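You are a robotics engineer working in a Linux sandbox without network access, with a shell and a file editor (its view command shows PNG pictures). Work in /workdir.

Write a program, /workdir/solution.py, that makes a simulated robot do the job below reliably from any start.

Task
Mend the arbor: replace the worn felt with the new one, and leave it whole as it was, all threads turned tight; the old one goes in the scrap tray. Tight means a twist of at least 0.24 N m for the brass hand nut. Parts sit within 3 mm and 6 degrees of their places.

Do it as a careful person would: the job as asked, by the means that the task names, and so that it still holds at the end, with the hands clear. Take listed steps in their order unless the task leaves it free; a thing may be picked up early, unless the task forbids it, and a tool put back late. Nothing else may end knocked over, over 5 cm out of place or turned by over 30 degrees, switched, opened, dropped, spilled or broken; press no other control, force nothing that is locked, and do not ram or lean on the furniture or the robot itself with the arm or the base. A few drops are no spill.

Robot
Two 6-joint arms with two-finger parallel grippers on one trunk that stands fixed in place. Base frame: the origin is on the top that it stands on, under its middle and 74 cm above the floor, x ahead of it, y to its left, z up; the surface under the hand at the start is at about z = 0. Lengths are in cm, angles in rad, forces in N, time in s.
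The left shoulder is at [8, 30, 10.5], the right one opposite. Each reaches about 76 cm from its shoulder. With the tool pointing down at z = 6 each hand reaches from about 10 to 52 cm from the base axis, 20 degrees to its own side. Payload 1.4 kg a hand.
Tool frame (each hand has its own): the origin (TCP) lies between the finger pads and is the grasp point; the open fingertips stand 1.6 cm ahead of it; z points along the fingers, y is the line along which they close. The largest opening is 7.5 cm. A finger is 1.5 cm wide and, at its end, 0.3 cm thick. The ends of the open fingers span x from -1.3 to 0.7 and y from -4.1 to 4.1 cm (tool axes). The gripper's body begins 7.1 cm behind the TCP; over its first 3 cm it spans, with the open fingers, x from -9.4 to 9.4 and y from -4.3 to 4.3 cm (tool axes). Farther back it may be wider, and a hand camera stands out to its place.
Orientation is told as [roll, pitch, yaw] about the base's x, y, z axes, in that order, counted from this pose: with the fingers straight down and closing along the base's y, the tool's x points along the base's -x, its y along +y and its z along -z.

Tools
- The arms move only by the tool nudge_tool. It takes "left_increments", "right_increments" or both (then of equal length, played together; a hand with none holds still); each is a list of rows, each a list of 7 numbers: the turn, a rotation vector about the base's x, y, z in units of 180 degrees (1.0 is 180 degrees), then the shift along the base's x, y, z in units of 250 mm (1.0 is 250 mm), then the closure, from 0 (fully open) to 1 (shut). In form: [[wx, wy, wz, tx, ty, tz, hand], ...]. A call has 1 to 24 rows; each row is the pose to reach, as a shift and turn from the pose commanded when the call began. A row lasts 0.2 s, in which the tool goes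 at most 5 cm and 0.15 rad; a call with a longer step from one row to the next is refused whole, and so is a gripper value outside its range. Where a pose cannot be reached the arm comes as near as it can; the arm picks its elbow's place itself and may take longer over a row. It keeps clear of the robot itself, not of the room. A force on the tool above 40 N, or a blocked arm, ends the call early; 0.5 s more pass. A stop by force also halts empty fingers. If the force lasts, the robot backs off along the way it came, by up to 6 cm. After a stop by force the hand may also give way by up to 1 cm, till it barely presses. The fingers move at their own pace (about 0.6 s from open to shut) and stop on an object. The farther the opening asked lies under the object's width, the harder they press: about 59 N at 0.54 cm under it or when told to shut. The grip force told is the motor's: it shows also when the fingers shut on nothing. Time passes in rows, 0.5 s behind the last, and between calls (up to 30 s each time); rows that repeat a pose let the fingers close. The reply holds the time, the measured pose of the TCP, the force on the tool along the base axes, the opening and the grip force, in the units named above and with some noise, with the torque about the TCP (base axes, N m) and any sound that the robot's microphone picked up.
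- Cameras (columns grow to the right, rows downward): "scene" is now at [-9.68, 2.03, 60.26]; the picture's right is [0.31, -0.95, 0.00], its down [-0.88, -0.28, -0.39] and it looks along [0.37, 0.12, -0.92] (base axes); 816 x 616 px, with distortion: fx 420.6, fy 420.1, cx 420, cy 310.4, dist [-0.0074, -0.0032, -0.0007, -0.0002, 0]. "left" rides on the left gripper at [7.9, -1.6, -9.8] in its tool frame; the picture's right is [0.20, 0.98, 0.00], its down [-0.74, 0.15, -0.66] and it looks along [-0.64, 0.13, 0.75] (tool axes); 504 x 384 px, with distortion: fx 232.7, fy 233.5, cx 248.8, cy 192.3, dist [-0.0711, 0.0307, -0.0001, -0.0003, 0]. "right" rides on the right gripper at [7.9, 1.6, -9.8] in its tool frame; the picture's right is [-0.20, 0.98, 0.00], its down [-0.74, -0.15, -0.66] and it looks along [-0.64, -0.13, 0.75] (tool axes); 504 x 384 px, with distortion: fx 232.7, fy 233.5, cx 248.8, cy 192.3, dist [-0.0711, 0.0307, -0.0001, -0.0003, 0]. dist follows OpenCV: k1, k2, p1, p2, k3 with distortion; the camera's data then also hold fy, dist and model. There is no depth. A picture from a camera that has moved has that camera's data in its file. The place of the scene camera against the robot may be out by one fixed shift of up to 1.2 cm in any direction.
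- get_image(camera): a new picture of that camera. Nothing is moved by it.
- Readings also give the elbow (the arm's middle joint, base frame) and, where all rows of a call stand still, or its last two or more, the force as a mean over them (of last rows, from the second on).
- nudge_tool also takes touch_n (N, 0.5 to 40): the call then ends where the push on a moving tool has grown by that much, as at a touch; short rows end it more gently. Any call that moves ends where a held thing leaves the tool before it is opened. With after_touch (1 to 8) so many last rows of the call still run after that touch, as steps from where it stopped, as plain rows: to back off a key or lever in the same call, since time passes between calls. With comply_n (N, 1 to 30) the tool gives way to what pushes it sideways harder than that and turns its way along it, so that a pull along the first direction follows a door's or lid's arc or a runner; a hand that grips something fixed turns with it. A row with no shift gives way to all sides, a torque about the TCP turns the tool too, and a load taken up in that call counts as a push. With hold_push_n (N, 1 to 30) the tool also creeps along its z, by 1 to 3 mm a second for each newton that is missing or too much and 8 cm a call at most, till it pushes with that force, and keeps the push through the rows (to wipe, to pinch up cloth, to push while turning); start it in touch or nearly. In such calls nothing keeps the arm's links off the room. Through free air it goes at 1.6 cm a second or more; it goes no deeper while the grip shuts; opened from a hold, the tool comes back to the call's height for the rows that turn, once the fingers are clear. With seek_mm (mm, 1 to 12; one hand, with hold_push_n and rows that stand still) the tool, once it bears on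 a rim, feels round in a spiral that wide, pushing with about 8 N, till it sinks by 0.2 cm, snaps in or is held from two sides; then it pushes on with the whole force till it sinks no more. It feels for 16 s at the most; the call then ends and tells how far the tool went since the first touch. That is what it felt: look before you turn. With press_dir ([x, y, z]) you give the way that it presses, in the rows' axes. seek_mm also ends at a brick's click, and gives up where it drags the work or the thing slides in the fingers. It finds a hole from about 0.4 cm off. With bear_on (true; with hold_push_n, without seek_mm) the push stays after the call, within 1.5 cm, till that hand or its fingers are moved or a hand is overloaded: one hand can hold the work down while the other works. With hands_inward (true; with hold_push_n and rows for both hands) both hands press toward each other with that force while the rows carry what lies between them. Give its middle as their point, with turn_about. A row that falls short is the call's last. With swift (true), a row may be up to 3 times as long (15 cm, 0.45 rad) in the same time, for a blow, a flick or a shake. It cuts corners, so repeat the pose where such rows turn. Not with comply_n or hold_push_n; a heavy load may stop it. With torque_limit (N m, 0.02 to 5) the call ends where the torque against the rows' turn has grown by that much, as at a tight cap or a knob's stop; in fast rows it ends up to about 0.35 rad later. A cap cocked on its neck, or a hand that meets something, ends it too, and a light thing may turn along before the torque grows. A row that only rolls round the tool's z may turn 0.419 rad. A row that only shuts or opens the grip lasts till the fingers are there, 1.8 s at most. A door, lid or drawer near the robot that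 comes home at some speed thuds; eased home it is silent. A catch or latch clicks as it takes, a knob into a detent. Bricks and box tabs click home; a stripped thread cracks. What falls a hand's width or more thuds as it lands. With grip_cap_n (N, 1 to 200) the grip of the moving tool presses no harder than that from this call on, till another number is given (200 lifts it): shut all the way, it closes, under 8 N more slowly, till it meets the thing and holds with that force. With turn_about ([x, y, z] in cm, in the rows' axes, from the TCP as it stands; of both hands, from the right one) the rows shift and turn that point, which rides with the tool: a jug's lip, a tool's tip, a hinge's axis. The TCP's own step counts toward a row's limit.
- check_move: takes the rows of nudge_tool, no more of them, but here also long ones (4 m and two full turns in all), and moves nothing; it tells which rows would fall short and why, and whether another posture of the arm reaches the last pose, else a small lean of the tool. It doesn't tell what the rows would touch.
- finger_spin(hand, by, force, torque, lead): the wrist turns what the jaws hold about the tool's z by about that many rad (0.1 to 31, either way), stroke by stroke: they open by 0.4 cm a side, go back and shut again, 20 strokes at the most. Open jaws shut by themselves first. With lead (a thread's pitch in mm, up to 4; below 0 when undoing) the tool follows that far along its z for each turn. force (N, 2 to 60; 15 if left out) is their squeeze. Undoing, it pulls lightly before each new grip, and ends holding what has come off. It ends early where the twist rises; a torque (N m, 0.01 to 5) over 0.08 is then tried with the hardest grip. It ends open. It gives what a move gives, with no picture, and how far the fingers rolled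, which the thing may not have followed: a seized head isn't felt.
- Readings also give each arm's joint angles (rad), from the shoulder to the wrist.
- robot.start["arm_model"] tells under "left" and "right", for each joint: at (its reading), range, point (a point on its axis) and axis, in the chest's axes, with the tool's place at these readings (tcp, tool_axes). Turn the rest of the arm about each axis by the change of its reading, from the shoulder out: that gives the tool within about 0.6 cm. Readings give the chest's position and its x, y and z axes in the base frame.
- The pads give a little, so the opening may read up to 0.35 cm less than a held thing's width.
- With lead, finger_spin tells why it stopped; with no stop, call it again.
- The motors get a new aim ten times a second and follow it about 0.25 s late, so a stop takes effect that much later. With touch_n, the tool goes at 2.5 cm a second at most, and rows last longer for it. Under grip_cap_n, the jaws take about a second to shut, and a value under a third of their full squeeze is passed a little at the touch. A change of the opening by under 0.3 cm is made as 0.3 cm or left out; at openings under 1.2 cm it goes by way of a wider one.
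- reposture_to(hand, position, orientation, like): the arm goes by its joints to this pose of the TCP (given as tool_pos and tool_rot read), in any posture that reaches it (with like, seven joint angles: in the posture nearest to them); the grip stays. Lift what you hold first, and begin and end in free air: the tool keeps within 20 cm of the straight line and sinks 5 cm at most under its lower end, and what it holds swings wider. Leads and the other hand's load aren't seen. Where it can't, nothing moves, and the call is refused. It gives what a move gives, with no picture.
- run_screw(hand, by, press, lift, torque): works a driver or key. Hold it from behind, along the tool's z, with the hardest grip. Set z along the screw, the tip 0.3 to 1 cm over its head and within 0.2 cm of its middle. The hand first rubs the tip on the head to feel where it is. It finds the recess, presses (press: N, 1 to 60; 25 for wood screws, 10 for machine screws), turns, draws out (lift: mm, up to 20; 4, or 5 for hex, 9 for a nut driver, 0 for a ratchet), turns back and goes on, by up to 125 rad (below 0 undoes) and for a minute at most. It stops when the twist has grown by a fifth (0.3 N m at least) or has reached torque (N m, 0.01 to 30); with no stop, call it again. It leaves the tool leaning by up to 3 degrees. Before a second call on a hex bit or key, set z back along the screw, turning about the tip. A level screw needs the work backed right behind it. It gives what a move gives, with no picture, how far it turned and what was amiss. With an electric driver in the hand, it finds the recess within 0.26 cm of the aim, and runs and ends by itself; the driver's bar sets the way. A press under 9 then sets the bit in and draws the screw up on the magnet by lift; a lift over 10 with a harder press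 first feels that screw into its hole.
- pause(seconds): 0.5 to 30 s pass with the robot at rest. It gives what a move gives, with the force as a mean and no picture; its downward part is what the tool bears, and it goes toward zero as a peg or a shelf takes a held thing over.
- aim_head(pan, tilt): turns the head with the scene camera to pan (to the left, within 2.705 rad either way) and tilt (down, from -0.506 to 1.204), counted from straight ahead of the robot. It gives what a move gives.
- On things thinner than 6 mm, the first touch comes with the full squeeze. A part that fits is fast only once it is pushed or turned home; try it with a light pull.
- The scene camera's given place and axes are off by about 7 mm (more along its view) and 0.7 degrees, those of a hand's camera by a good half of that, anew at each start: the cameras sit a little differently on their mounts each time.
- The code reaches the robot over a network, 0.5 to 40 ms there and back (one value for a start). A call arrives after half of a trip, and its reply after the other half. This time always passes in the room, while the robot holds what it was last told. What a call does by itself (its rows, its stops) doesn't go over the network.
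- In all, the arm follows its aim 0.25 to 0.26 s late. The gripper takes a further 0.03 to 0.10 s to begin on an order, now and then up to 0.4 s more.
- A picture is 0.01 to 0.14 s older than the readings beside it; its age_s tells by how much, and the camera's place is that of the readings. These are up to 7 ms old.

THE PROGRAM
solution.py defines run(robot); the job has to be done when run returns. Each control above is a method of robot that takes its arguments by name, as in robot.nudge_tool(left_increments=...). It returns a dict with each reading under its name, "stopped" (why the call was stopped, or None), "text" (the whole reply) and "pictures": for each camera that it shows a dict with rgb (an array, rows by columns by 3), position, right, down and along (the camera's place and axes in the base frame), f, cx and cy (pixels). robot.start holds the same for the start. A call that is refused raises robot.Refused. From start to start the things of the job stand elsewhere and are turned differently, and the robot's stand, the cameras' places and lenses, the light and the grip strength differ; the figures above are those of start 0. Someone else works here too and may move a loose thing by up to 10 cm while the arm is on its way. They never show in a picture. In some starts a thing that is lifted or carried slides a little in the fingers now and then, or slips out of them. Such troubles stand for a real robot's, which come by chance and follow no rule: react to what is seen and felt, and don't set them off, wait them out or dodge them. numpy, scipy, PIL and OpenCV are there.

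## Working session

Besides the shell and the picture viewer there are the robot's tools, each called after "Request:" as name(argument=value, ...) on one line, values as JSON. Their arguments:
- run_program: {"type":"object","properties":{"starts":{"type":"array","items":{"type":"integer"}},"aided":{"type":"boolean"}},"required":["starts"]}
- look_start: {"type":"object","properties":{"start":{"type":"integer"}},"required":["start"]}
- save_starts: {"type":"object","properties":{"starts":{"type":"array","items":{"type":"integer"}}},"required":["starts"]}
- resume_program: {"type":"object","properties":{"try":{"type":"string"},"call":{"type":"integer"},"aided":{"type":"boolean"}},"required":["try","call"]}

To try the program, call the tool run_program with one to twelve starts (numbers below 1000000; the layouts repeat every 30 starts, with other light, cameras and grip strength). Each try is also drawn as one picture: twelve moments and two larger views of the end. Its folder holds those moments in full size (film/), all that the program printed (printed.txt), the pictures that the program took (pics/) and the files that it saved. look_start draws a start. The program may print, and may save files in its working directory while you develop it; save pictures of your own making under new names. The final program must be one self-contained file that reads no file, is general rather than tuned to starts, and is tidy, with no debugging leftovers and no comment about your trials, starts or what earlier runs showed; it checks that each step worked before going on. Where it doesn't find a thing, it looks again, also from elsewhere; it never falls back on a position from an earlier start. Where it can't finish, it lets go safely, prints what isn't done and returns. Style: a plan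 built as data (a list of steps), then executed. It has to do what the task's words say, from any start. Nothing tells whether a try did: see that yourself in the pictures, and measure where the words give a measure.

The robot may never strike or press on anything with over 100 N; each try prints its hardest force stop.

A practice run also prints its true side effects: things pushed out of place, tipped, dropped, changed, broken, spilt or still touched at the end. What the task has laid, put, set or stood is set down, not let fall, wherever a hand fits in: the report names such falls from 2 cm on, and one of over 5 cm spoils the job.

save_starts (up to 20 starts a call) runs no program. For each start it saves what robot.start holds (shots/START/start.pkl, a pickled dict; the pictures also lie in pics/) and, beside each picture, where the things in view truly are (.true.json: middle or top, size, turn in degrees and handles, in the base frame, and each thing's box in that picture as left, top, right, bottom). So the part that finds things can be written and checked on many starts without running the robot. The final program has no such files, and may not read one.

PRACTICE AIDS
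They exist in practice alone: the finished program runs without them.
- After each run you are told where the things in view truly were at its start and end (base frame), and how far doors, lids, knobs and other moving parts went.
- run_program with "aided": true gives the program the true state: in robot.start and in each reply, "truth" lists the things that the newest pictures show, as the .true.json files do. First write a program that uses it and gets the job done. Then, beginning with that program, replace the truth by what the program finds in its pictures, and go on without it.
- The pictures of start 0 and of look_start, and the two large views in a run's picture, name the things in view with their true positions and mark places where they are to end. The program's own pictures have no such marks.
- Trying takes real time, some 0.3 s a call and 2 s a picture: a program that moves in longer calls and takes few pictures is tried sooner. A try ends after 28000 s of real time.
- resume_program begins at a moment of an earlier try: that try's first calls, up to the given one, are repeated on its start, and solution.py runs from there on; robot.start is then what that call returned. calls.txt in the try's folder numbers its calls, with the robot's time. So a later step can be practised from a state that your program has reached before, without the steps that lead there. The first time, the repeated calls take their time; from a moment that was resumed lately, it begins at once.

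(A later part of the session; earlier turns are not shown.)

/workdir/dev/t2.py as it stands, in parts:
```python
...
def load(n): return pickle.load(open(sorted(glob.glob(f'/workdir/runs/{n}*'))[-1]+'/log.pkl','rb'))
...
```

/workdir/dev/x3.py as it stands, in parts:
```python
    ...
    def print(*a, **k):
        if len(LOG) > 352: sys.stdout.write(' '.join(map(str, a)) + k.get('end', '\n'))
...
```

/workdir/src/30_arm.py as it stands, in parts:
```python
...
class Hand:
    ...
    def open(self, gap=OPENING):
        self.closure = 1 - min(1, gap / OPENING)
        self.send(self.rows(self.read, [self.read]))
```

```bash
cd /workdir; cat src/50_job.py
```

```text
# ---------------------------------------------------------------- the job

GRIP_X = -0.15
SOFT_GRIP, FIRM_GRIP, HARDEST_GRIP = 8, 50, 200
HOVER = 16.8
STROKE = 3.2
THREAD_START = 13.05
SEAT_TOLERANCE = 0.33
ENTRY_OFFSETS = (0, 0), (0.17, 0), (-0.17, 0), (0, 0.17), (0, -0.17)
ENTRY_WAY = [np.array([radius * np.cos(0.9 * k), radius * np.sin(0.9 * k), -depth]) for k, (radius, depth) in
             enumerate(zip(np.interp(range(24), [3, 11, 18, 23], [0, 0.5, 0.5, 0]), np.interp(range(24), [-1, 3, 23], [0, 0.6, 0.95])))]
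RUNNING_TORQUE = 0.2
# Torque (N m as read, with the wrist's friction), how far the hand bears down, how far it may turn.
TWISTS = (0.6, 0.16, 0.6), (0.68, 0., 0.1), (-0.42, 0., 0.08)


def grasp_of(depth):
    """A part's top face in the tool frame, with the fingertips so far down its side."""
    return Pose(np.array([GRIP_X, 0, FINGER_REACH - depth]), TOOL_DOWN)


def apart(a, b):
    return np.linalg.norm((np.asarray(a) - b)[..., :2], axis=-1)


class Job:
    """What is known of the bench, and the things that the hand can do there."""

    def __init__(self, robot):
        self.robot, self.hand = robot, Hand(robot)
        self.arbor = self.tray = self.leaflet = self.bare_mat = None
        self.scene_shift = np.zeros(3)
        self.stack = {part: part.seat + part.height for part in (WORN_FELT, FLANGE, NUT)}
        self.loose = {}
        self.held = self.grasp = None

    # ------------------------------------------------------------ looking

    def overview(self):
        """A view from the head. The foot of its mast, which is the base frame's origin, shows how the camera's place is off."""
        view = View(self.robot.get_image(camera='scene')['pictures']['scene'])
        origin = upright([0, 0, 0])
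        foot = view.fit(mast_outline, origin, spread(1.5, 0.002, height=0.5), view.slid(mast_outline, origin, 22)[0])
        if foot.support > 0.55:
            self.scene_shift = foot.pose.p * [-1, -1, 0]
        view.pose = view.pose.moved(self.scene_shift)
        view.mat = view.commonest_tint(grid((0, 28), (-20, 28), 0.7))
        return view

    def cover_known(self, view):
        """Leave out what the leaflet, the arbor and the held part hide."""
        view.cover(view.in_field(self.leaflet(leaflet_face())))
        view.cover(self.arbor(np.vstack([circle(0, 0, z, COLLAR_RADIUS, 12)[:, :3] for z in (2, NEW_FELT.seat)])))
        for part, top in self.stack.items():
            cover_part(view, part, self.arbor @ upright(top * UP))
        return self.cover_held(view)

    def cover_held(self, view):
        if self.held:
            cover_part(view, self.held, self.hand.tool @ self.grasp)
        return view

    def overviews(self):
        """Views from the head, turned one way after another."""
        yield self.overview()
        pan, tilt = self.robot.start['head pan, tilt']
        for turn, lift in ((-0.35, 0), (0.35, 0), (0, 0.2), (0, 0)):
            self.robot.aim_head(pan=pan + turn, tilt=tilt - lift)
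            yield self.overview()

    def survey(self):
        for view in self.overviews():
            found = [find(view, looks, BENCH) for looks in (arbor_looks(self.stack), TRAY_LOOKS, LEAFLET_LOOKS)]
            if all(found):
                self.arbor, self.tray, self.leaflet = map(levelled, found)
                self.map_mat(self.cover_known(view))
                self.spot(NEW_FELT, view, BENCH)
                return
        raise Trouble('the arbor, the tray or the leaflet is not in sight')

    def map_mat(self, view):
        places = grid(*BENCH, 1.5)
        patch = np.vstack([circle(0, 0, 0, radius, 8 * radius)[:, :3] for radius in (1, 2, 3, 4)])
        self.bare_mat = places[view.share(view.likeness(MAT), places[:, None] + patch) > 0.9]

    def spot(self, part, view, area):
        """Note where a loose part lies, if it shows in this area."""
        found = find(view, looks_of(part), area, part.height)
        if found:
            self.loose[part] = found.p
        return bool(found)

    def spot_tray(self, view, area):
        found = find(view, TRAY_LOOKS, area)
        if found:
            self.tray = levelled(found)
        return bool(found)

    def views(self):
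        """Views of the bench from one place after another."""
        yield self.hand.look()
        yield self.overview()
        shoulder = self.hand.chain.points[0]
        for place in (self.hand.tool.p, self.arbor.p, (self.arbor.p + shoulder) / 2 + [6, 3, 0], self.tray.p):
            for roll in (0, 1.5, -1.5):
                if any(self.try_travel([*place[:2], height, roll]) for height in (HOVER, 13, 10)):
                    yield self.hand.look()
            yield self.overview()
        yield from self.overviews()

    def locate(self, part):
        """Look for a part, unless it is known where it is."""
        if part is self.held or part in self.stack or part in self.loose:
            return
        if apart(self.hand.tool.p, self.arbor.p) < 3 and self.on_spindle(part):
            return
        if not (any(self.spot(part, self.cover_known(view), BENCH) for view in self.views()) or self.on_spindle(part)):
            raise Trouble(f'the {part.name} is nowhere to be seen')

    def on_spindle(self, part):
        """Look whether a part has come to rest on the spindle."""
        self.travel([*self.arbor.p[:2], HOVER + 0.3, 0])
        return bool(self.gauge(part, np.arange(part.seat, SPINDLE_TOP + 0.3, 0.3) + part.height))

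    def confirm(self, part, view):
        """Make sure that a loose part lies where it should; if not, it counts as lost."""
        if not self.spot(part, view, around(self.loose.pop(part), 2.5)):
            raise Trouble(f'the {part.name} is not where it should be')

    def check_bench(self, view, place, without=None):
        """Make sure that no loose part has been moved to near this place."""
        for part, known in list(self.loose.items()):
            if part not in (WORN_FELT, without) and self.spot(part, view, around(place, 9)) and apart(self.loose[part], known) > 2:
                raise Trouble(f'the {part.name} has been moved')

    def calibrate(self):
        """Learn where the camera sits on the hand, and how the arm's readings are off, from above the arbor."""
        hand = self.hand
        hand.open()
        toward_shoulder = (hand.chain.points[0] - self.arbor.p) * [1, 1, 0]
        self.travel([*self.arbor.p[:2] + 4 * toward_shoulder[:2] / np.linalg.norm(toward_shoulder), HOVER, 0])
        fit = fit_camera_mount(hand.picture(), hand.told_mount, hand.gap)
        if fit.support < 0.6:
            raise Trouble('the fingers do not show clearly')
        hand.mount = fit.pose
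        view = hand.look()
        hand.mat = view.mat = view.commonest_tint(self.bare_mat)
        plate = arbor_looks(self.stack)._replace(yaws=[heading(self.arbor.R[:, 0])])
        fits = [fit_arbor_afresh(view, self.stack, guess) for guess, _ in likely_places(view, plate, around(self.arbor.p, 5))]
        fit = max(fits, key=lambda fit: fit.support, default=None)
        if fit is None or fit.support < 0.6:
            raise Trouble('the hand does not see the arbor')
        hand.learn(self.arbor @ fit.pose.inverse @ hand.tool)
        for roll in (1.4, -1.4):
            self.travel([*self.arbor.p[:2], HOVER, roll])
            self.sight_arbor(hand.look(), SPINDLE_TOP + 1)

    def sight_arbor(self, view, below=NEW_FELT.seat + 0.1):
        """The arbor's pose as the hand sees it from where it is, by its edges below this height."""
        hand, outline = self.hand, arbor_outline(self.stack, high=below)
        start = self.cover_held(view).slid(outline, self.arbor, 5)[0]
        fit = view.fit(outline, self.arbor, spread(0.15, 0.006), start, hand.tool.p)
        if fit.support < 0.55:
            raise Trouble('the arbor does not look as it should')
        true_tool = self.arbor @ fit.pose.inverse @ hand.tool
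        if not self.held:
            hand.learn(true_tool)
        return hand.tool @ true_tool.inverse @ self.arbor

    def gauge(self, part, tops):
        """See how high the topmost part sits on the spindle, near one of these heights. Returns the arbor's pose, or None."""
        view = self.hand.look()
        arbor = self.sight_arbor(view)
        view, rim = view.from_pose(self.hand.tool @ self.hand.mount), circle(0, 0, -RIM_BEVEL, part.radius, 64)
        fits = [view.fit(lambda eye: rim, arbor @ upright(top * UP), spread(0.05, 0.01, height=0.3), reaches=(5, 4, 3, 2, 2)) for top in tops]
        fit = max(fits, key=lambda fit: fit.support)
        if fit.support < 0.48:
            return None
        self.stack[part] = arbor.inverse(fit.pose.p)[2]
        return arbor

    def regauge(self, part):
        """The same for a part that should be there; if it is not, it counts as lost."""
        arbor = self.gauge(part, self.stack[part] + np.array([0, -0.3, 0.3]))
        if not arbor:
            del self.stack[part]
            raise Trouble(f'the {part.name} does not show in its place on the spindle')
        return arbor

    def check_grasp(self):
        """See how the held part lies in the fingers; returns the view."""
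        hand, part = self.hand, self.held
        if hand.gap < 1.6 * part.radius:
            raise Slip(f'the {part.name} is no longer in the fingers')
        view = hand.look()
        local = View(view.picture, hand.mount)
        cover_hand(local, upright([0, 0, 0]), hand.gap)
        outline = part_outline(part, min(1, (hand.gap + 0.15) / (2 * part.radius)) if part.soft else 1)

        def fit_near(guess, radius, tilt):
            return local.fit(outline, guess, [0.4, 0.02, 0.3, 0.003, tilt, 0.003], local.slid(outline, guess, radius)[0])
        fit = fit_near(self.grasp, 6, 0.08)
        if fit.support < 0.65:
            guesses = [self.grasp.moved([0, 0, sag], [0, tilt, 0]) for sag in (0, 0.5) for tilt in (-0.3, -0.15, 0, 0.15, 0.3)]
            fit = max(fit, *(fit_near(guess, 20, 0.08) for guess in guesses), key=lambda fit: fit.support)
        if fit.support < 0.45:
            raise Askew(f'the {part.name} lies askew in the fingers')
        if np.linalg.norm(self.grasp.way_to(fit.pose)[1]) < 0.05:
            fit = fit_near(Pose(fit.pose.p, self.grasp.R), 2, 0.003)
        self.grasp = fit.pose
        return view

    # ------------------------------------------------------------ getting about

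    @property
    def roll(self):
        return self.router().station(self.hand.tool)[3]

    def solids(self, without=None):
        x, y, z = TRAY
        board = self.leaflet.moved(0, LEAFLET_LEAN * self.leaflet.R[:, 1])
        solids = [box(self.arbor, [0, 0, BOLT_TOP / 2], [*PLATE[:2], BOLT_TOP / 2]), post(self.hand.chain.points[0], *SHOULDER),
                  box(board, [0.3, 0, 0], [1.1, LEAFLET_HALF_WIDTH + 0.3, LEAFLET_LENGTH]),
                  box(board, [8, 0, 0], [8, LEAFLET_STRUT_HALF_WIDTH, LEAFLET_LENGTH]), BEYOND_BENCH]
        for side in (-1, 1):
            solids += [box(self.tray, [side * x, 0, z / 2], [0.4, y, z / 2]), box(self.tray, [0, side * y, z / 2], [x, 0.4, z / 2])]
        solids += [post([0, 0], *step) for step in MAST[1:]]
        solids += [post(self.arbor.p, *step) for step in ((3, 2.6), (NEW_FELT.seat, COLLAR_RADIUS), (SPINDLE_TOP, 1.))]
        solids += [post(self.arbor.p, top, part.radius) for part, top in self.stack.items()]
        return solids + [post(top, top[2], part.radius) for part, top in self.loose.items() if part is not without]

    def router(self, gap=None, without=None):
        shape = hand_shape(self.hand.gap if gap is None else gap)
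        if self.held:
            rims = [circle(0, 0, z, share * self.held.radius, 14)[:, :3] for z in (0, -self.held.height) for share in (0.5, 1)]
            shape = np.vstack([shape, self.grasp(np.vstack(rims))])
        return Router(self.hand, shape, self.solids(without))

    def try_travel(self, station):
        way = self.router().route(np.array(station, float))
        if way:
            self.hand.go(*way, pace=3.2)
        return bool(way)

    def travel(self, station):
        if not self.try_travel(station):
            raise Trouble('there is no clear way')

    def landing(self, stations, router, merit=0.):
        """The best of these low stations to which the hand can come straight down."""
        above = np.c_[stations[:, :2], np.full(len(stations), TRAVEL_HEIGHTS[0]), stations[:, 3]]
        room = np.min([router.clearance(stations + share * (above - stations)) for share in np.linspace(0, 1, 4)], 0)
        merit = merit + np.minimum(room, 2.5) + 2 * np.minimum(room, 0.6) - 0.3 * np.abs(stations[:, 3])
        usable = (room > 0.1) & router.reachable(stations) & router.reachable(above)
        for best in np.flatnonzero(usable)[np.argsort(-merit[usable])][:30]:
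            if self.hand.can_follow(router.poses(np.array([above[best], stations[best]]))):
                return above[best], stations[best]
        raise Trouble('the hand cannot get down there')

    def tool_for(self, underside, part, grasp, yaw):
        """The tool pose that puts a grasped part's underside here, with the part as upright as the wrist allows."""
        tool = pointing_down([0, 0, 0], yaw)
        R = rotation(np.cross(tool.R @ grasp.R[:, 2], UP)) @ tool.R
        lever = grasp(-part.height * UP)
        R = self.hand.nearest(Pose(underside - R @ lever, R)).R
        return Pose(underside - R @ lever, R)

    def on_axis(self, arbor, underside, part, grasp, roll):
        yaw = self.hand.chain.bearing(self.arbor.p) + roll
        return arbor @ self.arbor.inverse @ self.tool_for(self.arbor(underside * UP), part, grasp, yaw)

    def steer(self, aim, tolerance, tries=4):
        """Look and move until the tool is where aim() wants it."""
        for _ in range(tries):
            goal = aim()
            shift, turn = self.hand.tool.way_to(goal)
            if np.linalg.norm(shift * [1, 1, 0.6]) < tolerance and np.linalg.norm(turn[:2]) < 0.015:
                break
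            self.hand.go(goal, pace=1., dither=True)
        return goal

    def rise_to(self, height, pace=1.):
        if self.hand.tool.p[2] < height - 0.3:
            self.hand.rise(height - self.hand.tool.p[2], pace=pace)

    # ------------------------------------------------------------ taking and laying down

    def grip(self, part, grasp, force=None):
        self.hand.shut(force or (SOFT_GRIP if part.soft else FIRM_GRIP))
        if not 0.8 < self.hand.gap / (2 * part.radius) < 1.04:
            raise Trouble(f'the fingers did not close on the {part.name}')
        self.held, self.grasp = part, grasp.moved(0, [0, -self.hand.tool.R[2, 0], 0])

    def let_go(self):
        self.hand.open(2 * self.held.radius + 1.3)
        self.held = self.grasp = None

    def fetch(self, part):
        if self.held is part and part not in self.stack:
            return
        self.locate(part)
        if part not in self.stack:
            self.pick_up(part)
        elif part is NUT:
            self.unscrew()
        else:
            self.take_off(part)

    def lift_off(self):
        del self.stack[self.held]
        self.rise_to(HOVER, 0.8)
        self.check_grasp()

    def take_off(self, part):
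        hand, grasp = self.hand, grasp_of(part.grip_depth)
        hand.open()
        self.travel([*self.arbor.p[:2], HOVER, 0])
        self.steer(lambda: self.on_axis(self.sight_arbor(hand.look()), self.stack[part] - part.height, part, grasp, 0), 0.1)
        self.grip(part, grasp)
        self.lift_off()

    def pick_up(self, part):
        hand = self.hand
        hand.open(2 * part.radius + 1.7)
        rolls = np.linspace(-ROLL_LIMIT, ROLL_LIMIT, 39)
        depths = np.array([part.grip_depth, 0.8])
        stations = np.array([[*self.loose[part] + (FINGER_REACH - depth) * UP, roll] for depth in depths for roll in rolls])
        above, low = self.landing(stations, self.router(without=part), np.repeat(depths, len(rolls)))
        self.travel(above)
        depth, yaw = self.loose[part][2] + FINGER_REACH - low[2], heading(-hand.tool.R[:, 0])

        def aim(height):
            view = self.cover_known(hand.look())
            self.check_bench(view, low, part)
            self.confirm(part, view)
            return self.tool_for(self.loose[part] + (height - part.height) * UP, part, grasp_of(depth), yaw)
        hand.go(self.steer(lambda: aim(depth + 0.5), 0.15).moved(-(depth + 0.5) * UP), pace=0.6)
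        hand.go(aim(0), pace=0.6)
        self.grip(part, grasp_of(depth))
        del self.loose[part]
        self.rise_to(TRAVEL_HEIGHTS[0])
        self.check_grasp()

    def come_over(self, places, floor, merit=0.):
        """Carry the held part to above the best of these places; returns that place."""
        height, rolls = floor + self.held.height + self.grasp.p[2], np.linspace(-1.6, 1.6, 9)
        stations = np.array([[*place[:2], height, roll] for place in places for roll in rolls])
        above, low = self.landing(stations, self.router(OPENING), np.repeat(merit + np.zeros(len(places)), len(rolls)))
        self.travel(above)
        return np.array([*low[:2], floor])

    def set_down(self, place):
        hand, part = self.hand, self.held
        goal = self.tool_for(place, part, self.grasp, heading(-hand.tool.R[:, 0]))
        hand.go(goal.moved(UP), pace=1.5)
        hand.go(goal.moved(-0.15 * UP), pace=0.3)
        self.let_go()
        self.loose[part] = place + part.height * UP
        self.rise_to(TRAVEL_HEIGHTS[0], 1.5)
        self.confirm(part, self.cover_known(hand.look()))

    def bare_place(self):
        """Carry the held part to above a bare place on the mat; returns that place."""
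        places = self.bare_mat[apart(self.bare_mat, self.arbor.p) < 20]
        crowding = sum(np.maximum(0, 10 - apart(places, top)) for top in self.loose.values())
        openness = (apart(places[:, None], self.bare_mat) < 5).sum(1) / 20
        place = self.come_over(places, 0., openness - crowding - 0.1 * apart(places, self.arbor.p))
        self.check_bench(self.cover_known(self.hand.look()), place)
        return place

    def lay_aside(self, part):
        self.locate(part)
        if part not in self.loose:
            self.fetch(part)
            place = self.bare_place()
            self.check_grasp()
            self.set_down(place)

    def in_tray(self, part):
        return part in self.loose and np.all(np.abs(self.tray.inverse(self.loose[part])[:2]) < TRAY[:2] - part.radius / 2)

    def scrap(self, part):
        self.locate(part)
        if self.in_tray(part):
            return
        self.fetch(part)
        place = self.come_over([self.tray.p], TRAY_FLOOR)
        if not self.spot_tray(self.cover_known(self.check_grasp()), around(place, 2.5)):
            any(self.spot_tray(self.cover_known(view), BENCH) for view in self.views())
            raise Trouble('the tray is not where it was')
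        self.set_down(self.tray(TRAY_FLOOR * UP))

    # ------------------------------------------------------------ the spindle

    def aim_over_spindle(self, underside, roll):
        arbor = self.sight_arbor(self.check_grasp())
        return self.on_axis(arbor, underside, self.held, self.grasp, roll)

    def enter_spindle(self, roll):
        """Bring the held part's hole onto the spindle's end, circling with a light push as it comes down."""
        hand = self.hand
        self.travel([*self.arbor.p[:2], HOVER + 0.3, roll])
        for offset in ENTRY_OFFSETS:
            self.steer(lambda: self.aim_over_spindle(SPINDLE_TOP + 0.35, roll) @ upright([*offset, 0]), 0.08, 5)
            start = hand.tool
            hand.go(*(start.moved(way) for way in ENTRY_WAY))
            if hand.tool.way_to(self.aim_over_spindle(SPINDLE_TOP - 0.18, roll))[0][2] > 0:
                return
            hand.rise(1., pace=0.4)
        raise Askew(f'the {self.held.name} does not go onto the spindle')

    def is_seated(self, part):
        return part in self.stack and abs(self.stack[part] - part.height - part.seat) < SEAT_TOLERANCE

    def slip_on(self, part):
        self.locate(part)
        if not self.is_seated(part):
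            self.fetch(part)
            self.enter_spindle(0)
            self.hand.go(self.on_axis(self.arbor, part.seat - 0.1, part, self.grasp, 0), pace=0.4)
            self.let_go()
            self.stack[part] = part.seat + part.height
            self.rise_to(self.stack[part] + 3.5, 1.5)
            self.regauge(part)
            if not self.is_seated(part):
                raise Trouble(f'the {part.name} is not on its seat')
        self.stack[part] = part.seat + part.height
        self.rise_to(HOVER, 1.5)

    # ------------------------------------------------------------ the thread

    def turn_nut(self, angle, sink=0., step=0.14, **options):
        """Turn the held nut about its axis, following the thread. Returns why it stopped early."""
        start = self.hand.tool
        hub = start(self.grasp.p)
        poses = [start.moved((share * angle * THREAD_PITCH / (2 * np.pi) - sink) * UP, share * angle * UP, hub)
                 for share in np.linspace(0, 1, 1 + int(np.ceil(abs(angle) / step)))[1:]]
        stopped = self.hand.follow(poses, **options)
        turned = wrap(start.way_to(self.hand.tool)[1][2] - angle / 2) + angle / 2
        self.stack[NUT] = max(NUT.seat + NUT.height, self.stack[NUT] + turned * THREAD_PITCH / (2 * np.pi))
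        return stopped

    def regrip_nut(self, roll, force=FIRM_GRIP):
        hand, grasp = self.hand, grasp_of(NUT.grip_depth)
        if self.held:
            self.let_go()
        if apart(hand.tool.p, self.arbor.p) < 0.6 and hand.tool.p[2] < self.stack[NUT] + FINGER_REACH:
            rolls = np.linspace(self.roll, roll, 2 + int(abs(roll - self.roll) / 0.143))[1:]
            hand.go(*(self.on_axis(self.arbor, self.stack[NUT] - NUT.height, NUT, grasp, between) for between in rolls))
        else:
            hand.open()
            self.travel([*self.arbor.p[:2], HOVER + 0.3, roll])
        for _ in range(3):
            arbor = self.regauge(NUT)
            goal = self.on_axis(arbor, self.stack[NUT] - NUT.height, NUT, grasp, roll)
            miss = np.linalg.norm(goal.p - hand.tool.p)
            if miss > 0.12:
                hand.go(goal, pace=1.)
            if miss < 0.5:
                break
        self.grip(NUT, grasp, force)

    def nut_comes_off(self):
        """Pull lightly; the hand goes back if the nut stays."""
        hand, start = self.hand, self.hand.tool
        hand.rise(0.6, pace=0.2)
        if hand.tool.p[2] - start.p[2] > 0.35:
            return True
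        hand.rise(-0.6, pace=0.3)
        return False

    def unscrew(self):
        for _ in range(24):
            self.regrip_nut(-STROKE / 2)
            self.turn_nut(STROKE)
            if self.stack[NUT] - NUT.height > THREAD_START - 0.15 and self.nut_comes_off():
                return self.lift_off()
        raise Trouble('the nut does not come off')

    def screw_on(self, part):
        self.locate(part)
        if part not in self.stack:
            self.fetch(part)
            self.enter_spindle(STROKE / 2)
            self.stack[part] = THREAD_START + part.height
            self.turn_nut(-STROKE)
            if self.nut_comes_off():
                self.lift_off()
                raise Trouble('the thread has not taken')
        for _ in range(24):
            self.regrip_nut(STROKE / 2)
            last = self.is_seated(part)
            if self.turn_nut(-STROKE, 0.1, 0.05 if last else 0.14, torque_limit=RUNNING_TORQUE) and last:
                return
        raise Trouble('the nut does not run down to its seat')

    def twist_nut(self, roll, torque, sink, play):
        """Take the nut anew and turn it by small steps until it bears this torque (below 0: undoing).

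        Returns whether it did so within the play, and the roll at which the fingers then lay.
        """
        hand, sense = self.hand, np.sign(torque)
        self.regrip_nut(roll, HARDEST_GRIP)
        start = self.roll
        if sink:
            hand.rise(-sink)
        for _ in range(40):
            if hand.moment[2] / torque > 1 or abs(self.roll - start) > play:
                break
            self.turn_nut(-sense * (0.04 if sink and hand.moment[2] < RUNNING_TORQUE else 0.02))
        stood, roll = hand.moment[2] / torque > 1, self.roll
        self.let_go()
        return stood, roll

    def tighten(self, part):
        """Draw the nut up while bearing down on the felt, then prove it both ways with no load."""
        if not self.is_seated(part):
            self.screw_on(part)
        roll, passed = 1.2, 0
        for _ in range(20):
            stood, roll = self.twist_nut(roll if roll > -1 else 1.2, *TWISTS[passed])
            passed = passed + 1 if stood else 0
            if passed == len(TWISTS):
                return
        raise Trouble('the nut does not get tight')

    # ------------------------------------------------------------ ending and mending

    def withdraw(self):
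        self.hand.open()
        self.rise_to(HOVER + 0.5)

    def recover(self, trouble):
        """Come back to a state from which a step can be tried again."""
        hand, part = self.hand, self.held
        if part and (part in self.stack or hand.gap < 1.6 * part.radius or isinstance(trouble, Slip)):
            self.let_go()
        if not self.held:
            hand.open()
        if self.arbor:
            self.rise_to(HOVER + 0.3 if apart(hand.tool.p, self.arbor.p) < 3 else TRAVEL_HEIGHTS[0])
        if self.held and isinstance(trouble, Askew):
            self.set_down(self.bare_place())

    def give_up(self):
        """Lay down what the hand holds, and take the hand away from it."""
        for _ in range(3):
            with suppress(Trouble, self.robot.Refused):
                return self.recover(Askew())
```

```bash
cd /workdir; cat src/20_vision.py src/25_find.py; cat dev/wrap.py dev/build.sh
```

```text
# ---------------------------------------------------------------- seeing

Fit = namedtuple('Fit', 'pose support count')
GAMMA = 2.


def camera_pose(picture):
    axes = np.array([picture['right'], picture['down'], picture['along']], float).T
    return Pose(np.array(picture['position'], float), square_up(axes))


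class View:
    """A picture with the place of its camera."""

    def __init__(self, picture, pose=None, mat=None):
        self.picture, self.rgb, self.mat = picture, np.ascontiguousarray(picture['rgb']), mat
        self.pose = camera_pose(picture) if pose is None else pose
        self.focal = np.array([picture['f'], picture.get('fy', picture['f'])], float)
        self.centre = np.array([picture['cx'], picture['cy']], float)
        self.dist = np.array(picture.get('dist', np.zeros(5)), float)
        self.open = np.zeros(self.rgb.shape[:2], np.uint8)
        self.open[3:-3, 3:-3] = 1

    def from_pose(self, pose):
        other = copy(self)
        other.pose = pose
        return other

    def pixel(self, points):
        local = (np.asarray(points, float) - self.pose.p) @ self.pose.R
        x, y = (np.clip(local[..., i] / np.maximum(local[..., 2], 1e-3), -2.5, 2.5) for i in (0, 1))
        k1, k2, p1, p2, k3 = self.dist
        r2 = np.minimum(x * x + y * y, 2.5)
        scale = 1 + r2 * (k1 + r2 * (k2 + r2 * k3))
        return self.centre + self.focal * np.stack([x * scale + 2 * p1 * x * y + p2 * (r2 + 2 * x * x),
                                                    y * scale + p1 * (r2 + 2 * y * y) + 2 * p2 * x * y], -1)

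    def sample(self, image, pixels):
        pixels = pixels.astype(np.float32)
        return cv2.remap(image, pixels[..., 0], pixels[..., 1], cv2.INTER_LINEAR)

    def shows(self, pixels):
        u, v = np.moveaxis(np.round(pixels).astype(int), -1, 0)
        return self.open[np.clip(v, 0, self.open.shape[0] - 1), np.clip(u, 0, self.open.shape[1] - 1)] > 0

    def in_field(self, points):
        local = self.pose.inverse(points)
        return points[np.abs(local[:, :2]).max(1) < 2 * local[:, 2]]

    def cover(self, points, margin=2, convex=True):
        """Leave out what the body with these corners hides."""
        corners = np.round(self.pixel(points[self.pose.inverse(points)[:, 2] > 0.5])).astype(np.int32)
        if len(corners) > 2:
            corners = cv2.convexHull(corners) if convex else corners
            cv2.fillPoly(self.open, [corners], 0)
            cv2.polylines(self.open, [corners], True, 0, 2 * margin + 1)

    @cached_property
    def tint(self):
        """Log brightness, red against green, and blue against green."""
        red, green, blue = cv2.split(np.log(cv2.GaussianBlur(self.rgb.astype(np.float32), (0, 0), 0.7) + 4))
        return np.dstack([(red + green + blue) / 3, red - green, blue - green])

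    def commonest_tint(self, points):
        pixels = self.pixel(points)
        tints = self.sample(self.tint, pixels[self.shows(pixels)][:, None])[:, 0]
        alike = np.abs(tints[::7, None, 1:] - tints[:, 1:]).max(2) < 0.03
        return np.median(tints[alike[alike.sum(1).argmax()]], 0)

    def likeness(self, colour):
        return np.exp(-0.5 * (((self.tint - self.mat - colour.tint) / colour.tolerance) ** 4).sum(2)).astype(np.float32)

    def share(self, likeness, points):
        """The mean likeness over each row of points, of which half at least should be in sight."""
        pixels = self.pixel(points)
        seen = self.shows(pixels)
        return (self.sample(likeness, pixels) * seen).sum(1) / np.maximum(seen.sum(1), points.shape[1] / 2)

    @cached_property
    def gradient(self):
        light = (self.rgb.astype(np.float32) / 255) ** GAMMA
        red, green, blue = cv2.split(cv2.GaussianBlur(light, (0, 0), 0.6))
        grey = (red + green + blue) / 3
        channels = np.dstack([grey, 1.5 * (red - green), 1.5 * (blue - (red + green) / 2)])
        level = 8 * GAMMA * (cv2.GaussianBlur(grey, (0, 0), 9) + 0.02)[..., None]
        return [cv2.Sobel(channels, cv2.CV_32F, dx, 1 - dx) / level for dx in (1, 0)]

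    def edge_strength(self, pixels, normals):
        gx, gy = (self.sample(g, pixels) for g in self.gradient)
        nx, ny = normals.T[:, :, None, None].astype(np.float32)
        return np.maximum(np.linalg.norm(gx * nx + gy * ny, axis=2) - 0.7 * np.linalg.norm(gy * nx - gx * ny, axis=2), 0)

    def trace(self, outline, pose):
        """The outline's visible points, with their pixels and normals in the picture."""
        edges = outline(pose.inverse(self.pose.p))
        points = pose(edges[:, :3])
        pixels = self.pixel(points)
        along = self.pixel(points + 0.01 * edges[:, 3:] @ pose.R.T) - pixels
        along /= np.linalg.norm(along, axis=1, keepdims=True) + 1e-12
        seen = self.shows(pixels)
        return points[seen], pixels[seen], np.c_[-along[:, 1], along[:, 0]][seen]

    def nearest_edges(self, pixels, normals, reach):
        """For each point: how far along its normal the likeliest edge lies, and how clear that edge is."""
        steps = np.arange(-reach, reach + 0.01, 0.5)
        across = pixels[:, None] + steps[None, :, None] * normals[:, None]
        aside = np.c_[-normals[:, 1], normals[:, 0]][:, None]
        edge = sum(self.edge_strength(across + k * aside, normals) for k in (-1, 0, 1)) / 3
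        inner = edge[:, 1:-1]
        score = ((inner >= edge[:, :-2]) & (inner > edge[:, 2:])) * np.sqrt(inner) * np.exp(-1.4 * (steps[1:-1] / reach) ** 2)
        best, rows = score.argmax(1) + 1, np.arange(len(pixels))
        a, b, c = (edge[rows, best + k] for k in (-1, 0, 1))
        offset = steps[best] + 0.25 * np.clip((a - c) / np.minimum(a - 2 * b + c, -1e-9), -1, 1)
        return offset, (score.max(1) > 0) * np.clip((b - 0.012) / 0.03, 0, 1)

    def slide(self, outline, pose, radius):
        """The shift of the outline in the picture that suits the edges best, and its score."""
        _, pixels, normals = self.trace(outline, pose)
        if len(pixels) < 12:
            return np.zeros(2), 0.
        span = np.arange(-radius, radius + 1.)
        shifts = np.stack(np.meshgrid(span, span), -1).reshape(-1, 2)
        score = np.minimum(self.edge_strength(pixels[:, None] + shifts, normals), 0.06).mean(0) / 0.06
        return shifts[score.argmax()], score.max()

    def slid(self, outline, pose, radius):
        shift, score = self.slide(outline, pose, radius)
        depth = self.pose.inverse(self.trace(outline, pose)[0].mean(0))[2] if score else 0.
        return pose.moved(self.pose.R[:, :2] @ (shift / self.focal * depth)), score

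    def jacobian(self, points, pivot):
        """Change of the points' pixels with a shift and a turn about the pivot."""
        moves = [np.broadcast_to(axis, points.shape) for axis in np.eye(3)] + [np.cross(axis, points - pivot) for axis in np.eye(3)]
        return np.stack([(self.pixel(points + 1e-4 * move) - self.pixel(points)) / 1e-4 for move in moves], -1)

    def fit(self, outline, expected, spread, start=None, pivot=None, reaches=(4, 3, 2, 2)):
        """Lay an outline on the picture's edges; spread is how far its shift and turn may be from the expected."""
        pivot = expected.p if pivot is None else pivot
        pose = expected if start is None else start
        prior = np.diag(1 / np.asarray(spread, float) ** 2)
        for reach in reaches:
            points, pixels, normals = self.trace(outline, pose)
            if len(points) < 12:
                return Fit(pose, 0., len(points))
            offset, clear = self.nearest_edges(pixels, normals, reach)
            hub = (pose @ expected.inverse)(pivot)
            astray = np.r_[hub - pivot, expected.way_to(pose)[1]]
            slope = np.einsum('ni,nij->nj', normals, self.jacobian(points, hub))
            step = np.zeros(6)
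            for width in (reach, reach / 2, reach / 3, reach / 4):
                weighted = slope.T * clear / (1 + ((offset - slope @ step) / width) ** 2) ** 2
                step = np.linalg.solve(weighted @ slope + prior, weighted @ offset - prior @ astray)
            pose = pose.moved(step[:3], step[3:], hub)
        return Fit(pose, float(np.mean((clear > 0.3) & (np.abs(offset - slope @ step) < 0.9))), len(points))


def spread(shift, tilt, yaw=None, height=None):
    return [shift, shift, shift if height is None else height, tilt, tilt, tilt if yaw is None else yaw]


def fit_arbor_afresh(view, stack, expected):
    """Find the arbor's plate and its top separately, then fit the whole."""
    plate, top = arbor_outline(stack, high=2), arbor_outline(stack, low=8)
    tries = [(view.slide(plate, pose, 14), pose) for pose in (expected.moved(0, turn * UP) for turn in np.linspace(-0.15, 0.15, 7))]
    (plate_shift, _), pose = max(tries, key=lambda found: found[0][1])
    hub = pose([0, 0, SPINDLE_TOP])
    slopes, shifts = [], []
    for outline, shift in ((plate, plate_shift), (top, view.slide(top, pose, 30)[0])):
        points = view.trace(outline, pose)[0][::6]
        slopes.append(view.jacobian(points, hub).reshape(-1, 6))
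        shifts.append(np.tile(shift, len(points)))
    slope, shift = np.vstack(slopes), np.concatenate(shifts)
    loose = spread(1., 0.08)
    step = np.linalg.solve(slope.T @ slope / 9 + np.diag(1 / np.square(loose)), slope.T @ shift / 9)
    return view.fit(arbor_outline(stack), pose, loose, pose.moved(step[:3], step[3:], hub), hub, (6, 5, 4, 3, 2, 2))


def cover_hand(view, tool, gap):
    for side in (-1, 1):
        corner = np.vstack([FINGER_EDGE, [[0.6, 2.7, -7], [-8, 0, -7]]])
        view.cover(tool((corner + [0, gap / 2, 0]) * [1, side, 1]), convex=False)
    view.cover(tool([[x, y, z] for x in (-9, 1) for y in (-6.4, 6.4) for z in (-6.2, -9)]))


def cover_part(view, part, pose):
    view.cover(pose(np.vstack([circle(0, 0, z, part.radius, 24)[:, :3] for z in (0, -part.wall)])))


def fit_camera_mount(picture, told, gap):
    """The hand camera's place on the tool, from where the fingers show in its picture."""
    view, fingers, tool = View(picture, told), finger_outline(gap), upright([0, 0, 0])
    guesses = [view.slid(fingers, tool.moved(depth * told.R[:, 2]), 24) for depth in np.linspace(-1.8, 1.8, 13)]
    guesses.sort(key=lambda guess: -guess[1])
    fits = [view.fit(fingers, tool, spread(0.4, 0.006), guess, told.p, (6, 4, 3, 2, 2)) for guess, _ in guesses[:3]]
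    best = max(fits, key=lambda fit: fit.support)
    return best._replace(pose=best.pose.inverse @ told)


Looks = namedtuple('Looks', 'colour inside outside outline yaws step least')
BENCH = (-4., 42.), (-24., 41.)


def looks_of(part):
    face = np.vstack([circle(0, 0, 0, radius, 12) for radius in (part.hole + 0.35, part.radius - 0.3)])
    beside = np.vstack([circle(0, 0, -part.wall / 2, part.radius + 0.5 + part.wall / 4, 20), circle(0, 0, 0, 0.15, 6)])
    outline = face_outline(part) if part is FLANGE else part_outline(part)  # polished steel mirrors the mat
    return Looks(part.colour, face, beside, outline, [0.], 0.35, 0.6)


def arbor_looks(stack):
    x, y, z = PLATE
    return Looks(BLUE, rectangle(x - 0.6, y - 0.6, z, 6), rectangle(x + 1, y + 1, z / 2, 6), arbor_outline(stack),
                 np.radians(np.arange(-90, 90, 10)), 0.6, 0.55)


TRAY_LOOKS = Looks(ORANGE, rectangle(*(TRAY - [0.6, 0.6, 0]), 8, 0.5), rectangle(*(TRAY + [0.8, 0.8, 0]), 8), tray_outline,
                   np.radians(np.arange(-90, 90, 10)), 0.6, 0.55)
LEAFLET_LOOKS = Looks(PAPER, leaflet_border(-1., 10), leaflet_border(1.2, 10), lambda eye: leaflet_border(),
                      np.radians(np.arange(-60, 61, 4)), 1., 0.4)


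def likely_places(view, looks, area, height=0.):
    """Level poses in this area of the bench at which the picture has the thing's colour, the best first."""
    places, likeness = grid(*area, looks.step, height), view.likeness(looks.colour)
    scores = np.zeros((len(looks.yaws), len(places)))
    for score, yaw in zip(scores, looks.yaws):
        for sign, points in ((1, looks.inside), (-1, looks.outside)):
            score += sign * view.share(likeness, places[:, None] + upright([0, 0, 0], yaw)(points[:, :3]))
    for _ in range(4):
        turn, spot = np.unravel_index(scores.argmax(), scores.shape)
        if scores[turn, spot] > 0.3:
            yield upright(places[spot], looks.yaws[turn]), scores[turn, spot]
        scores[:, np.linalg.norm(places - places[spot], axis=1) < 2.5] = 0


def find(view, looks, area, height=0.):
    """The pose of a thing in this area of the bench, or None."""
    best, best_score = None, 2 * looks.least
    for guess, score in likely_places(view, looks, area, height):
        start = view.slid(looks.outline, guess, 8)[0]
        fit = view.fit(looks.outline, guess, spread(2 * looks.step, 0.01, 0.15, 0.3), start, reaches=(5, 4, 3, 2, 2))
        if fit.support > looks.least and fit.count >= 40 and fit.support + score > best_score:
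            best, best_score = fit.pose, fit.support + score
    return best


def around(place, reach):
    return tuple((middle - reach, middle + reach) for middle in place[:2])


# ======== development wrapper
import pickle, time, traceback, sys
np.set_printoptions(precision=2, suppress=True, linewidth=200)
LOG, TRACE, TRUTH = [], [], {}
RESUME = None
UNDO = True
def say(*a):
    TRACE.append(' '.join(str(x) for x in a))
class Logged:
    def __init__(s, robot):
        s.robot, s.start, s.Refused = robot, robot.start, robot.Refused
        s.old = pickle.load(open(RESUME[0], 'rb'))[:RESUME[1] + 1] if RESUME else []
        if s.old: s.start = s.old[0][2]
        LOG.append(('start', {}, s.start))
    def __getattr__(s, name):
        def call(**kw):
            if len(LOG) < len(s.old):
                assert s.old[len(LOG)][0] == name, (len(LOG), name, s.old[len(LOG)][0]); r = s.old[len(LOG)][2]
            else: r = getattr(s.robot, name)(**kw)
            LOG.append((name, kw, r))
            for t in r.get('truth', []): TRUTH[t['name']] = t
            if name == 'nudge_tool':
                rows = kw['left_increments']; e = np.array(rows[-1])
                extra = [l for l in r['text'].split('\n') if not l.startswith(('right', 'left_', 'chest', 'head', 't:', 'left joints'))]
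                say(' ' * DEPTH[0], '#%d' % (len(LOG) - 1), 't%.0f' % r['t'], 'n%d' % len(rows), 'd', e[3:6] * 25, 'w%.2f' % (e[2] * np.pi), '->', np.array(r['left_tool_pos']), 'yaw%.3f' % r['left_tool_rot'][2], 'F', r['left_force'], 'Mz', r['left_moment'][2], 'gap', r['left_finger_gap'], *extra)
            elif name == 'get_image':
                tr = [(t['name'][:5], t['centre'], t['tilt']) for t in r.get('truth', []) if t['name'] in ('brass hand nut', 'steel flange', 'worn felt', 'new felt')]
                if tr != LAST[0]: say(' ' * DEPTH[0], '#%d' % (len(LOG) - 1), 'pic', kw['camera'], [t for t in tr if t not in LAST[0]])
                else: say(' ' * DEPTH[0], '#%d' % (len(LOG) - 1), 'pic', kw['camera'])
                LAST[0] = tr
            elif name == 'check_move' and 'short' in r['text']: say(' ' * DEPTH[0], 'check', r['text'][:130])
            return r
        return call
DEPTH, LAST, FITS = [0], [[]], []
def brief(x):
    if isinstance(x, Part): return x.name
    if isinstance(x, Pose): return '%s tilt%s' % (x.p, np.degrees(x.R[:2, 2]).round(1))
    if isinstance(x, (tuple, list)) and len(x) < 5: return '(' + ','.join(brief(y) for y in x) + ')'
    if isinstance(x, np.ndarray): return str(x) if x.size < 7 else 'array'
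    if isinstance(x, float): return '%.2f' % x
    return str(x) if isinstance(x, (int, str, bool, np.bool_, type(None))) else '.'
def traced(cls, name, quiet):
    f = getattr(cls, name)
    def g(self, *a, **k):
        if not quiet: say(' ' * DEPTH[0] + name, *map(brief, a))
        DEPTH[0] += 1; n = len(FITS)
        try: r = f(self, *a, **k)
        except Trouble as e:
            if not getattr(e, 'said', 0): say(' ' * DEPTH[0], 'TROUBLE in', name, e, FITS[n:][-3:]); e.said = 1
            raise
        finally: DEPTH[0] -= 1
        if name == 'check_grasp': say(' ' * DEPTH[0] + ' grasp', brief(self.grasp), FITS[n:][-3:])
        elif name == 'sight_arbor': say(' ' * DEPTH[0] + ' arbor', brief(self.arbor.inverse @ r), FITS[n:][-3:], 'tool', self.hand.tool.p)
        elif name == 'gauge': say(' ' * DEPTH[0] + ' gauge %.2f' % self.stack.get(a[0], -1), max(FITS[n + 1:]), 'of', len(FITS) - n - 1)
        elif r is not None and name != 'steer': say(' ' * DEPTH[0] + name, '=', brief(r))
        return r
    setattr(cls, name, g)
for _n, _f in list(vars(Job).items()):
    if type(_f).__name__ == 'function' and _n not in ('__init__', 'solids', 'router', 'tool_for', 'on_axis', 'cover_known', 'overviews', 'spot_tray', 'confirm', 'in_tray', 'is_seated', 'regauge', 'locate', 'bare_place', 'overview', 'aim_over_spindle', 'cover_held', 'views', 'try_travel', 'rise_to', 'spot', 'check_bench', 'map_mat', 'landing', 'fetch'):
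        traced(Job, _n, _n in ('check_grasp', 'sight_arbor', 'steer', 'gauge', 'let_go', 'grip'))
JOBS = []
_init = Job.__init__
def _noted_init(self, r): _init(self, r); JOBS.append(self)
Job.__init__ = _noted_init
_fit = View.fit
def _logged_fit(self, outline, *a, **k):
    r = _fit(self, outline, *a, **k); FITS.append((round(r.support, 2), r.count)); SHOWN.append((len(LOG) - 1, self, outline, r)) if KEEP else None
    return r
View.fit = _logged_fit; SHOWN, KEEP = [], False
_find = find
def find(*a, **k):
    n = len(FITS); r = _find(*a, **k)
    if len(FITS) > n: say(' ' * DEPTH[0] + ' find', [c for c, v in globals().items() if v is a[1].colour][0], brief(r), FITS[n:])
    return r
_run = run
def run(robot):
    t = time.time()
    try:
        _run(Logged(robot))
        if UNDO and JOBS[0].is_seated(NUT) and NEW_FELT in JOBS[0].stack:
            job = JOBS[0]; say('UNDO TEST'); job.robot.pause(seconds=5); job.regrip_nut(job.roll, HARDEST_GRIP); ms = []; fz = []
            for _ in range(14):
                job.turn_nut(0.02); ms.append(job.hand.moment[2]); fz.append(job.hand.force[2])
                if len(ms) > 3 and ms[-1] > min(ms) + 0.15: break
            print('undo', min(ms), ms[-1], len(ms), 'Fz %.0f' % np.mean(fz[:4]), 'nut', TRUTH.get('brass hand nut', {}).get('yaw'), 'twists', sum(l.lstrip().startswith('twist_nut =') for l in TRACE)); job.let_go(); job.withdraw()
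    except Exception: say(traceback.format_exc()); print(traceback.format_exc()[-200:])
    finally:
        if not KEEP:
            pickle.dump(LOG, open('log.pkl', 'wb')); open('trace.txt', 'w').write('\n'.join(TRACE) + '\n')
        print('calls', len(LOG), 'real', round(time.time() - t), 'cpu', round(time.process_time()), 'troubles', [l.strip()[:90] for l in TRACE if 'TROUBLE' in l][:6])
#!/bin/bash
# build.sh [experiment]: sources (+ experiment) + wrapper -> solution.py ; build.sh final: sources only
cd /workdir
if [ "$1" = final ]; then cat src/*.py > solution.py; elif [ -n "$1" ]; then cat src/[1-5]*.py dev/$1.py dev/wrap.py > solution.py; else cat src/*.py dev/wrap.py > solution.py; fi
python3 -m py_compile solution.py && wc -l solution.py; rm -rf __pycache__
```

```bash
cd /workdir; cat dev/exp.sh dev/xlib.py dev/resume.sh dev/replay.py dev/geo.py dev/edit.py; ls runs | tail -20; ls runs/037_start22
```

```text
#!/bin/bash
# exp.sh RUN CALL FILE : that run's own program + experiment, resumed at the call
cd /workdir; d=$(ls -d runs/$1* | tail -1)
python3 - "$d" "$2" "$3" <<'PY'
import sys
d,call,f=sys.argv[1:]
s=open(d+'/solution.py').read(); i=s.index('# ======== development wrapper')
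w=open('dev/wrap.py').read().replace('RESUME = None',"RESUME = ('/workdir/%s/log.pkl', %s)"%(d,call)).replace('UNDO = True','UNDO = False')
open('solution.py','w').write(s[:i]+open('dev/xlib.py').read()+open(f).read()+w)
PY
python3 -m py_compile solution.py; rm -rf __pycache__; grep "^$2 " $d/calls.txt

def yaw_truth(job):
    job.hand.picture(); return [TRUTH[k]['yaw'] for k in ('brass hand nut', 'steel flange')]
def probe(job, sign, limit, load=(0, 0, 0), roll=0.3, force=200, steps=14, step=0.02, open_first=False):
    hand = job.hand
    job.regrip_nut(roll, force); gap = hand.gap
    if np.any(load): hand.go(hand.tool.moved(np.array(load, float)), pace=0.3)
    F = hand.force; y0 = hand.tool; ms = []
    for _ in range(steps):
        job.turn_nut(sign * step); ms.append(hand.moment[2])
        if -sign * hand.moment[2] > limit: break
    turned = y0.way_to(hand.tool)[1][2]
    if open_first: job.let_go()
    if np.any(load): hand.go(hand.tool.moved(-np.array(load, float)), pace=0.3)
    if not open_first: job.let_go()
    print('undo ' if sign > 0 else 'tight', load, 'r%.1f' % roll, 'gap', gap, 'F', F.round(0), 'turned %.2f' % turned, ' '.join('%d' % round(abs(100 * m)) for m in ms[-16:]), yaw_truth(job))
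    job.held, job.grasp = NUT, grasp_of(NUT.grip_depth)
    return abs(hand.moment[2]), ms
def prefix(robot, upto=None):
    job = Job(robot)
    for step in PLAN[:upto]: assert carry_out(job, *step)
    return job

def to_stop(job, limit):
    for _ in range(5):
        ms = probe(job, -1, limit, (0, 0, -1), steps=36, step=0.03, roll=0.6, open_first=True)[1]
        if len(ms) < 36: return
#!/bin/bash
# resume.sh RUN CALL : make the built solution replay that run's log up to the call
cd /workdir; d=$(ls -d runs/$1* | tail -1)
sed -i "s#^RESUME = None#RESUME = ('/workdir/$d/log.pkl', $2)#" solution.py; grep -n "^$2 " $d/calls.txt; tail -1 $d/calls.txt
# usage: exec, then replay('010_start2'[, experiment]) ; fills SHOWN/TRACE
import glob,sys
def replay(run_name, exp=None, upto=100000):
    G=globals()
    files=sorted(glob.glob('/workdir/src/[1-5]*.py'))+[f'/workdir/dev/{exp}.py'] if exp else sorted(glob.glob('/workdir/src/*.py'))
    for f in files+['/workdir/dev/wrap.py']: exec(compile(open(f).read(),f,'exec'),G)
    G['KEEP']=True; G['RESUME']=(sorted(glob.glob(f'/workdir/runs/{run_name}*'))[0]+'/log.pkl',upto)
    class End(BaseException): pass
    class R:
        start=None; Refused=type('Refused',(Exception,),{})
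        def __getattr__(s,n): raise End()
    try: G['run'](R())
    except End: pass
_s=open('/workdir/dev/tools.py').read(); exec(_s[_s.index('def zoom'):])
def overlay(entry,k=3,box=None,gamma=.7):
    n,v,o,f=entry; _,px,_=v.trace(o,f.pose)
    if box is None:
        if len(px)==0: px=np.array([[250,190.]])
        lo=np.maximum(px.min(0)-25,0).astype(int); hi=(px.max(0)+25).astype(int); box=(*lo,*hi)
    im=zoom(v.rgb,*box,k,[(px,(0,0,255))],gamma)
    cv2.putText(im,'%d %.2f'%(n,f.support),(2,12),0,.45,(0,255,255)); return im
# offline geometry: a Job with true places
import glob,pickle,json,sys,time,numpy as np
for f in sorted(glob.glob('/workdir/src/*.py')): exec(compile(open(f).read(),f,'exec'))
np.set_printoptions(precision=2,suppress=True,linewidth=220)
class Fake:
    def __init__(s,k): s.start=pickle.load(open(f'/workdir/shots/{k}/start.pkl','rb'))
    def check_move(s,**k): return {'text':''}
def layout(k):
    T=json.load(open(f'/workdir/shots/{k}/pics/000_scene.true.json')); T=T if isinstance(T,list) else T.get('things',T)
    job=Job(Fake(k)); job.arbor=upright([19,7,0]); job.tray=upright([15,-10,0])
    l=[t for t in T if t['name']=='leaflet' and t['centre'][1]<50][0]
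    job.leaflet=upright([*l['centre'][:2],0],np.radians(l['yaw']+90))@upright([-9.65,0,0])
    felt=np.array([*[t for t in T if t['name']=='new felt'][0]['centre'][:2],2.5])
    job.loose={NEW_FELT:felt}; job.bare_mat=grid(*BENCH,1.5)
    return job
def put_hand(job,st):
    job.hand.read=job.router().poses(np.array([st],float))[0]
import re
s=None; path=None
def edit(p):
    global s,path
    save(); path='/workdir/'+p; s=open(path).read()
def save():
    if path: open(path,'w').write(s)
def sub(a,b):
    global s
    assert s.count(a)==1,(a,s.count(a))
    s=s.replace(a,b)
def method(name,new):
    global s
    m=re.search(r'    def %s\(.*?(?=\n    def |\n    @|\n    # ---|\n\n\S|\Z)'%name,s,re.S)
    assert m,name
    tail='\n' if s[m.end()-1]=='\n' else ''
    s=s[:m.start()]+new.strip('\n')+tail+s[m.end():]
036_start15
036_start16
036_start17
036_start18
036_start19
036_start2
036_start5
036_start6
037_start13
037_start14
037_start17
037_start19
037_start2
037_start20
037_start21
037_start22
037_start23
037_start25
037_start28
037_start5
calls.txt
film
film.png
log.pkl
pics
printed.txt
solution.py
trace.txt
```

```bash
cd /workdir; grep -n "check" runs/037_start22/trace.txt | cut -c1-220 | head -12; python3 - <<'E'
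import pickle
for r in ('22','23','20'):
    L=pickle.load(open(f'/workdir/runs/037_start{r}/log.pkl','rb'))
    seen=set()
    for i,(n,kw,rep) in enumerate(L):
        if n=='check_move' and 'short' in rep['text']:
            t=rep['text']
            k=t[:60]
            if k not in seen:
                seen.add(k); print(r,i,t[:900]); print()
E
```

```text
240:  check left hand would fall short: row 1, 2 (row 1: the arm would meet the robot's body; short by 17.0 cm and 0.855 rad; another posture 
241:  check left hand would fall short: row 1, 2 (row 1: the arm would meet the robot's body; short by 17.1 cm and 0.908 rad; another posture 
242:  check left hand would fall short: row 1, 2 (row 1: the arm would meet the robot's body; short by 17.3 cm and 0.977 rad; another posture 
243:  check left hand would fall short: row 1, 2 (row 1: the arm would meet the robot's body; short by 17.4 cm and 1.047 rad; another posture 
244:  check left hand would fall short: row 1, 2 (row 1: the arm would meet the robot's body; short by 17.6 cm and 1.117 rad; another posture 
245:  check left hand would fall short: row 1, 2 (row 1: the arm would meet the robot's body; short by 17.7 cm and 1.187 rad; another posture 
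246:  check left hand would fall short: row 1, 2 (row 1: the arm would meet the robot's body; short by 13.6 cm and 0.401 rad; another posture 
247:  check left hand would fall short: row 1, 2 (row 1: the arm would meet the robot's body; short by 17.7 cm and 1.239 rad; another posture 
248:  check left hand would fall short: row 1, 2 (row 1: the arm would meet the robot's body; short by 13.4 cm and 0.436 rad; another posture 
249:  check left hand would fall short: row 1, 2 (row 1: the arm would meet the robot's body; short by 13.0 cm and 0.471 rad; another posture 
250:  check left hand would fall short: row 1, 2 (row 1: the arm would meet the robot's body; short by 17.8 cm and 1.309 rad; another posture 
251:  check left hand would fall short: row 1, 2 (row 1: the arm would meet the robot's body; short by 17.9 cm and 1.379 rad; another posture 
22 138 left hand would fall short: row 1, 2 (row 1: the arm would meet the robot's body; short by 17.0 cm and 0.855 rad; another posture of the arm reaches the last pose)

22 154 left hand would fall short: row 2 (row 2: the arm would meet the robot's body; short by 1.5 cm and 0.0 rad; no clear posture reaches the last pose from here; it does with the tool turned by [0.262, 0.0, -0.017] rad about the base axes)

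23 181 left hand would fall short: row 1 (row 1: joint 4 at its end (1 is at the shoulder); short by 8.5 cm and 1.676 rad; another posture of the arm reaches the last pose)

20 192 left hand would fall short: row 2 (row 2: the arm would meet the robot's body; short by 1.3 cm and 0.0 rad; no clear posture reaches the last pose from here; it does with the tool turned by [0.157, 0.209, 0.0] rad about the base axes)
```

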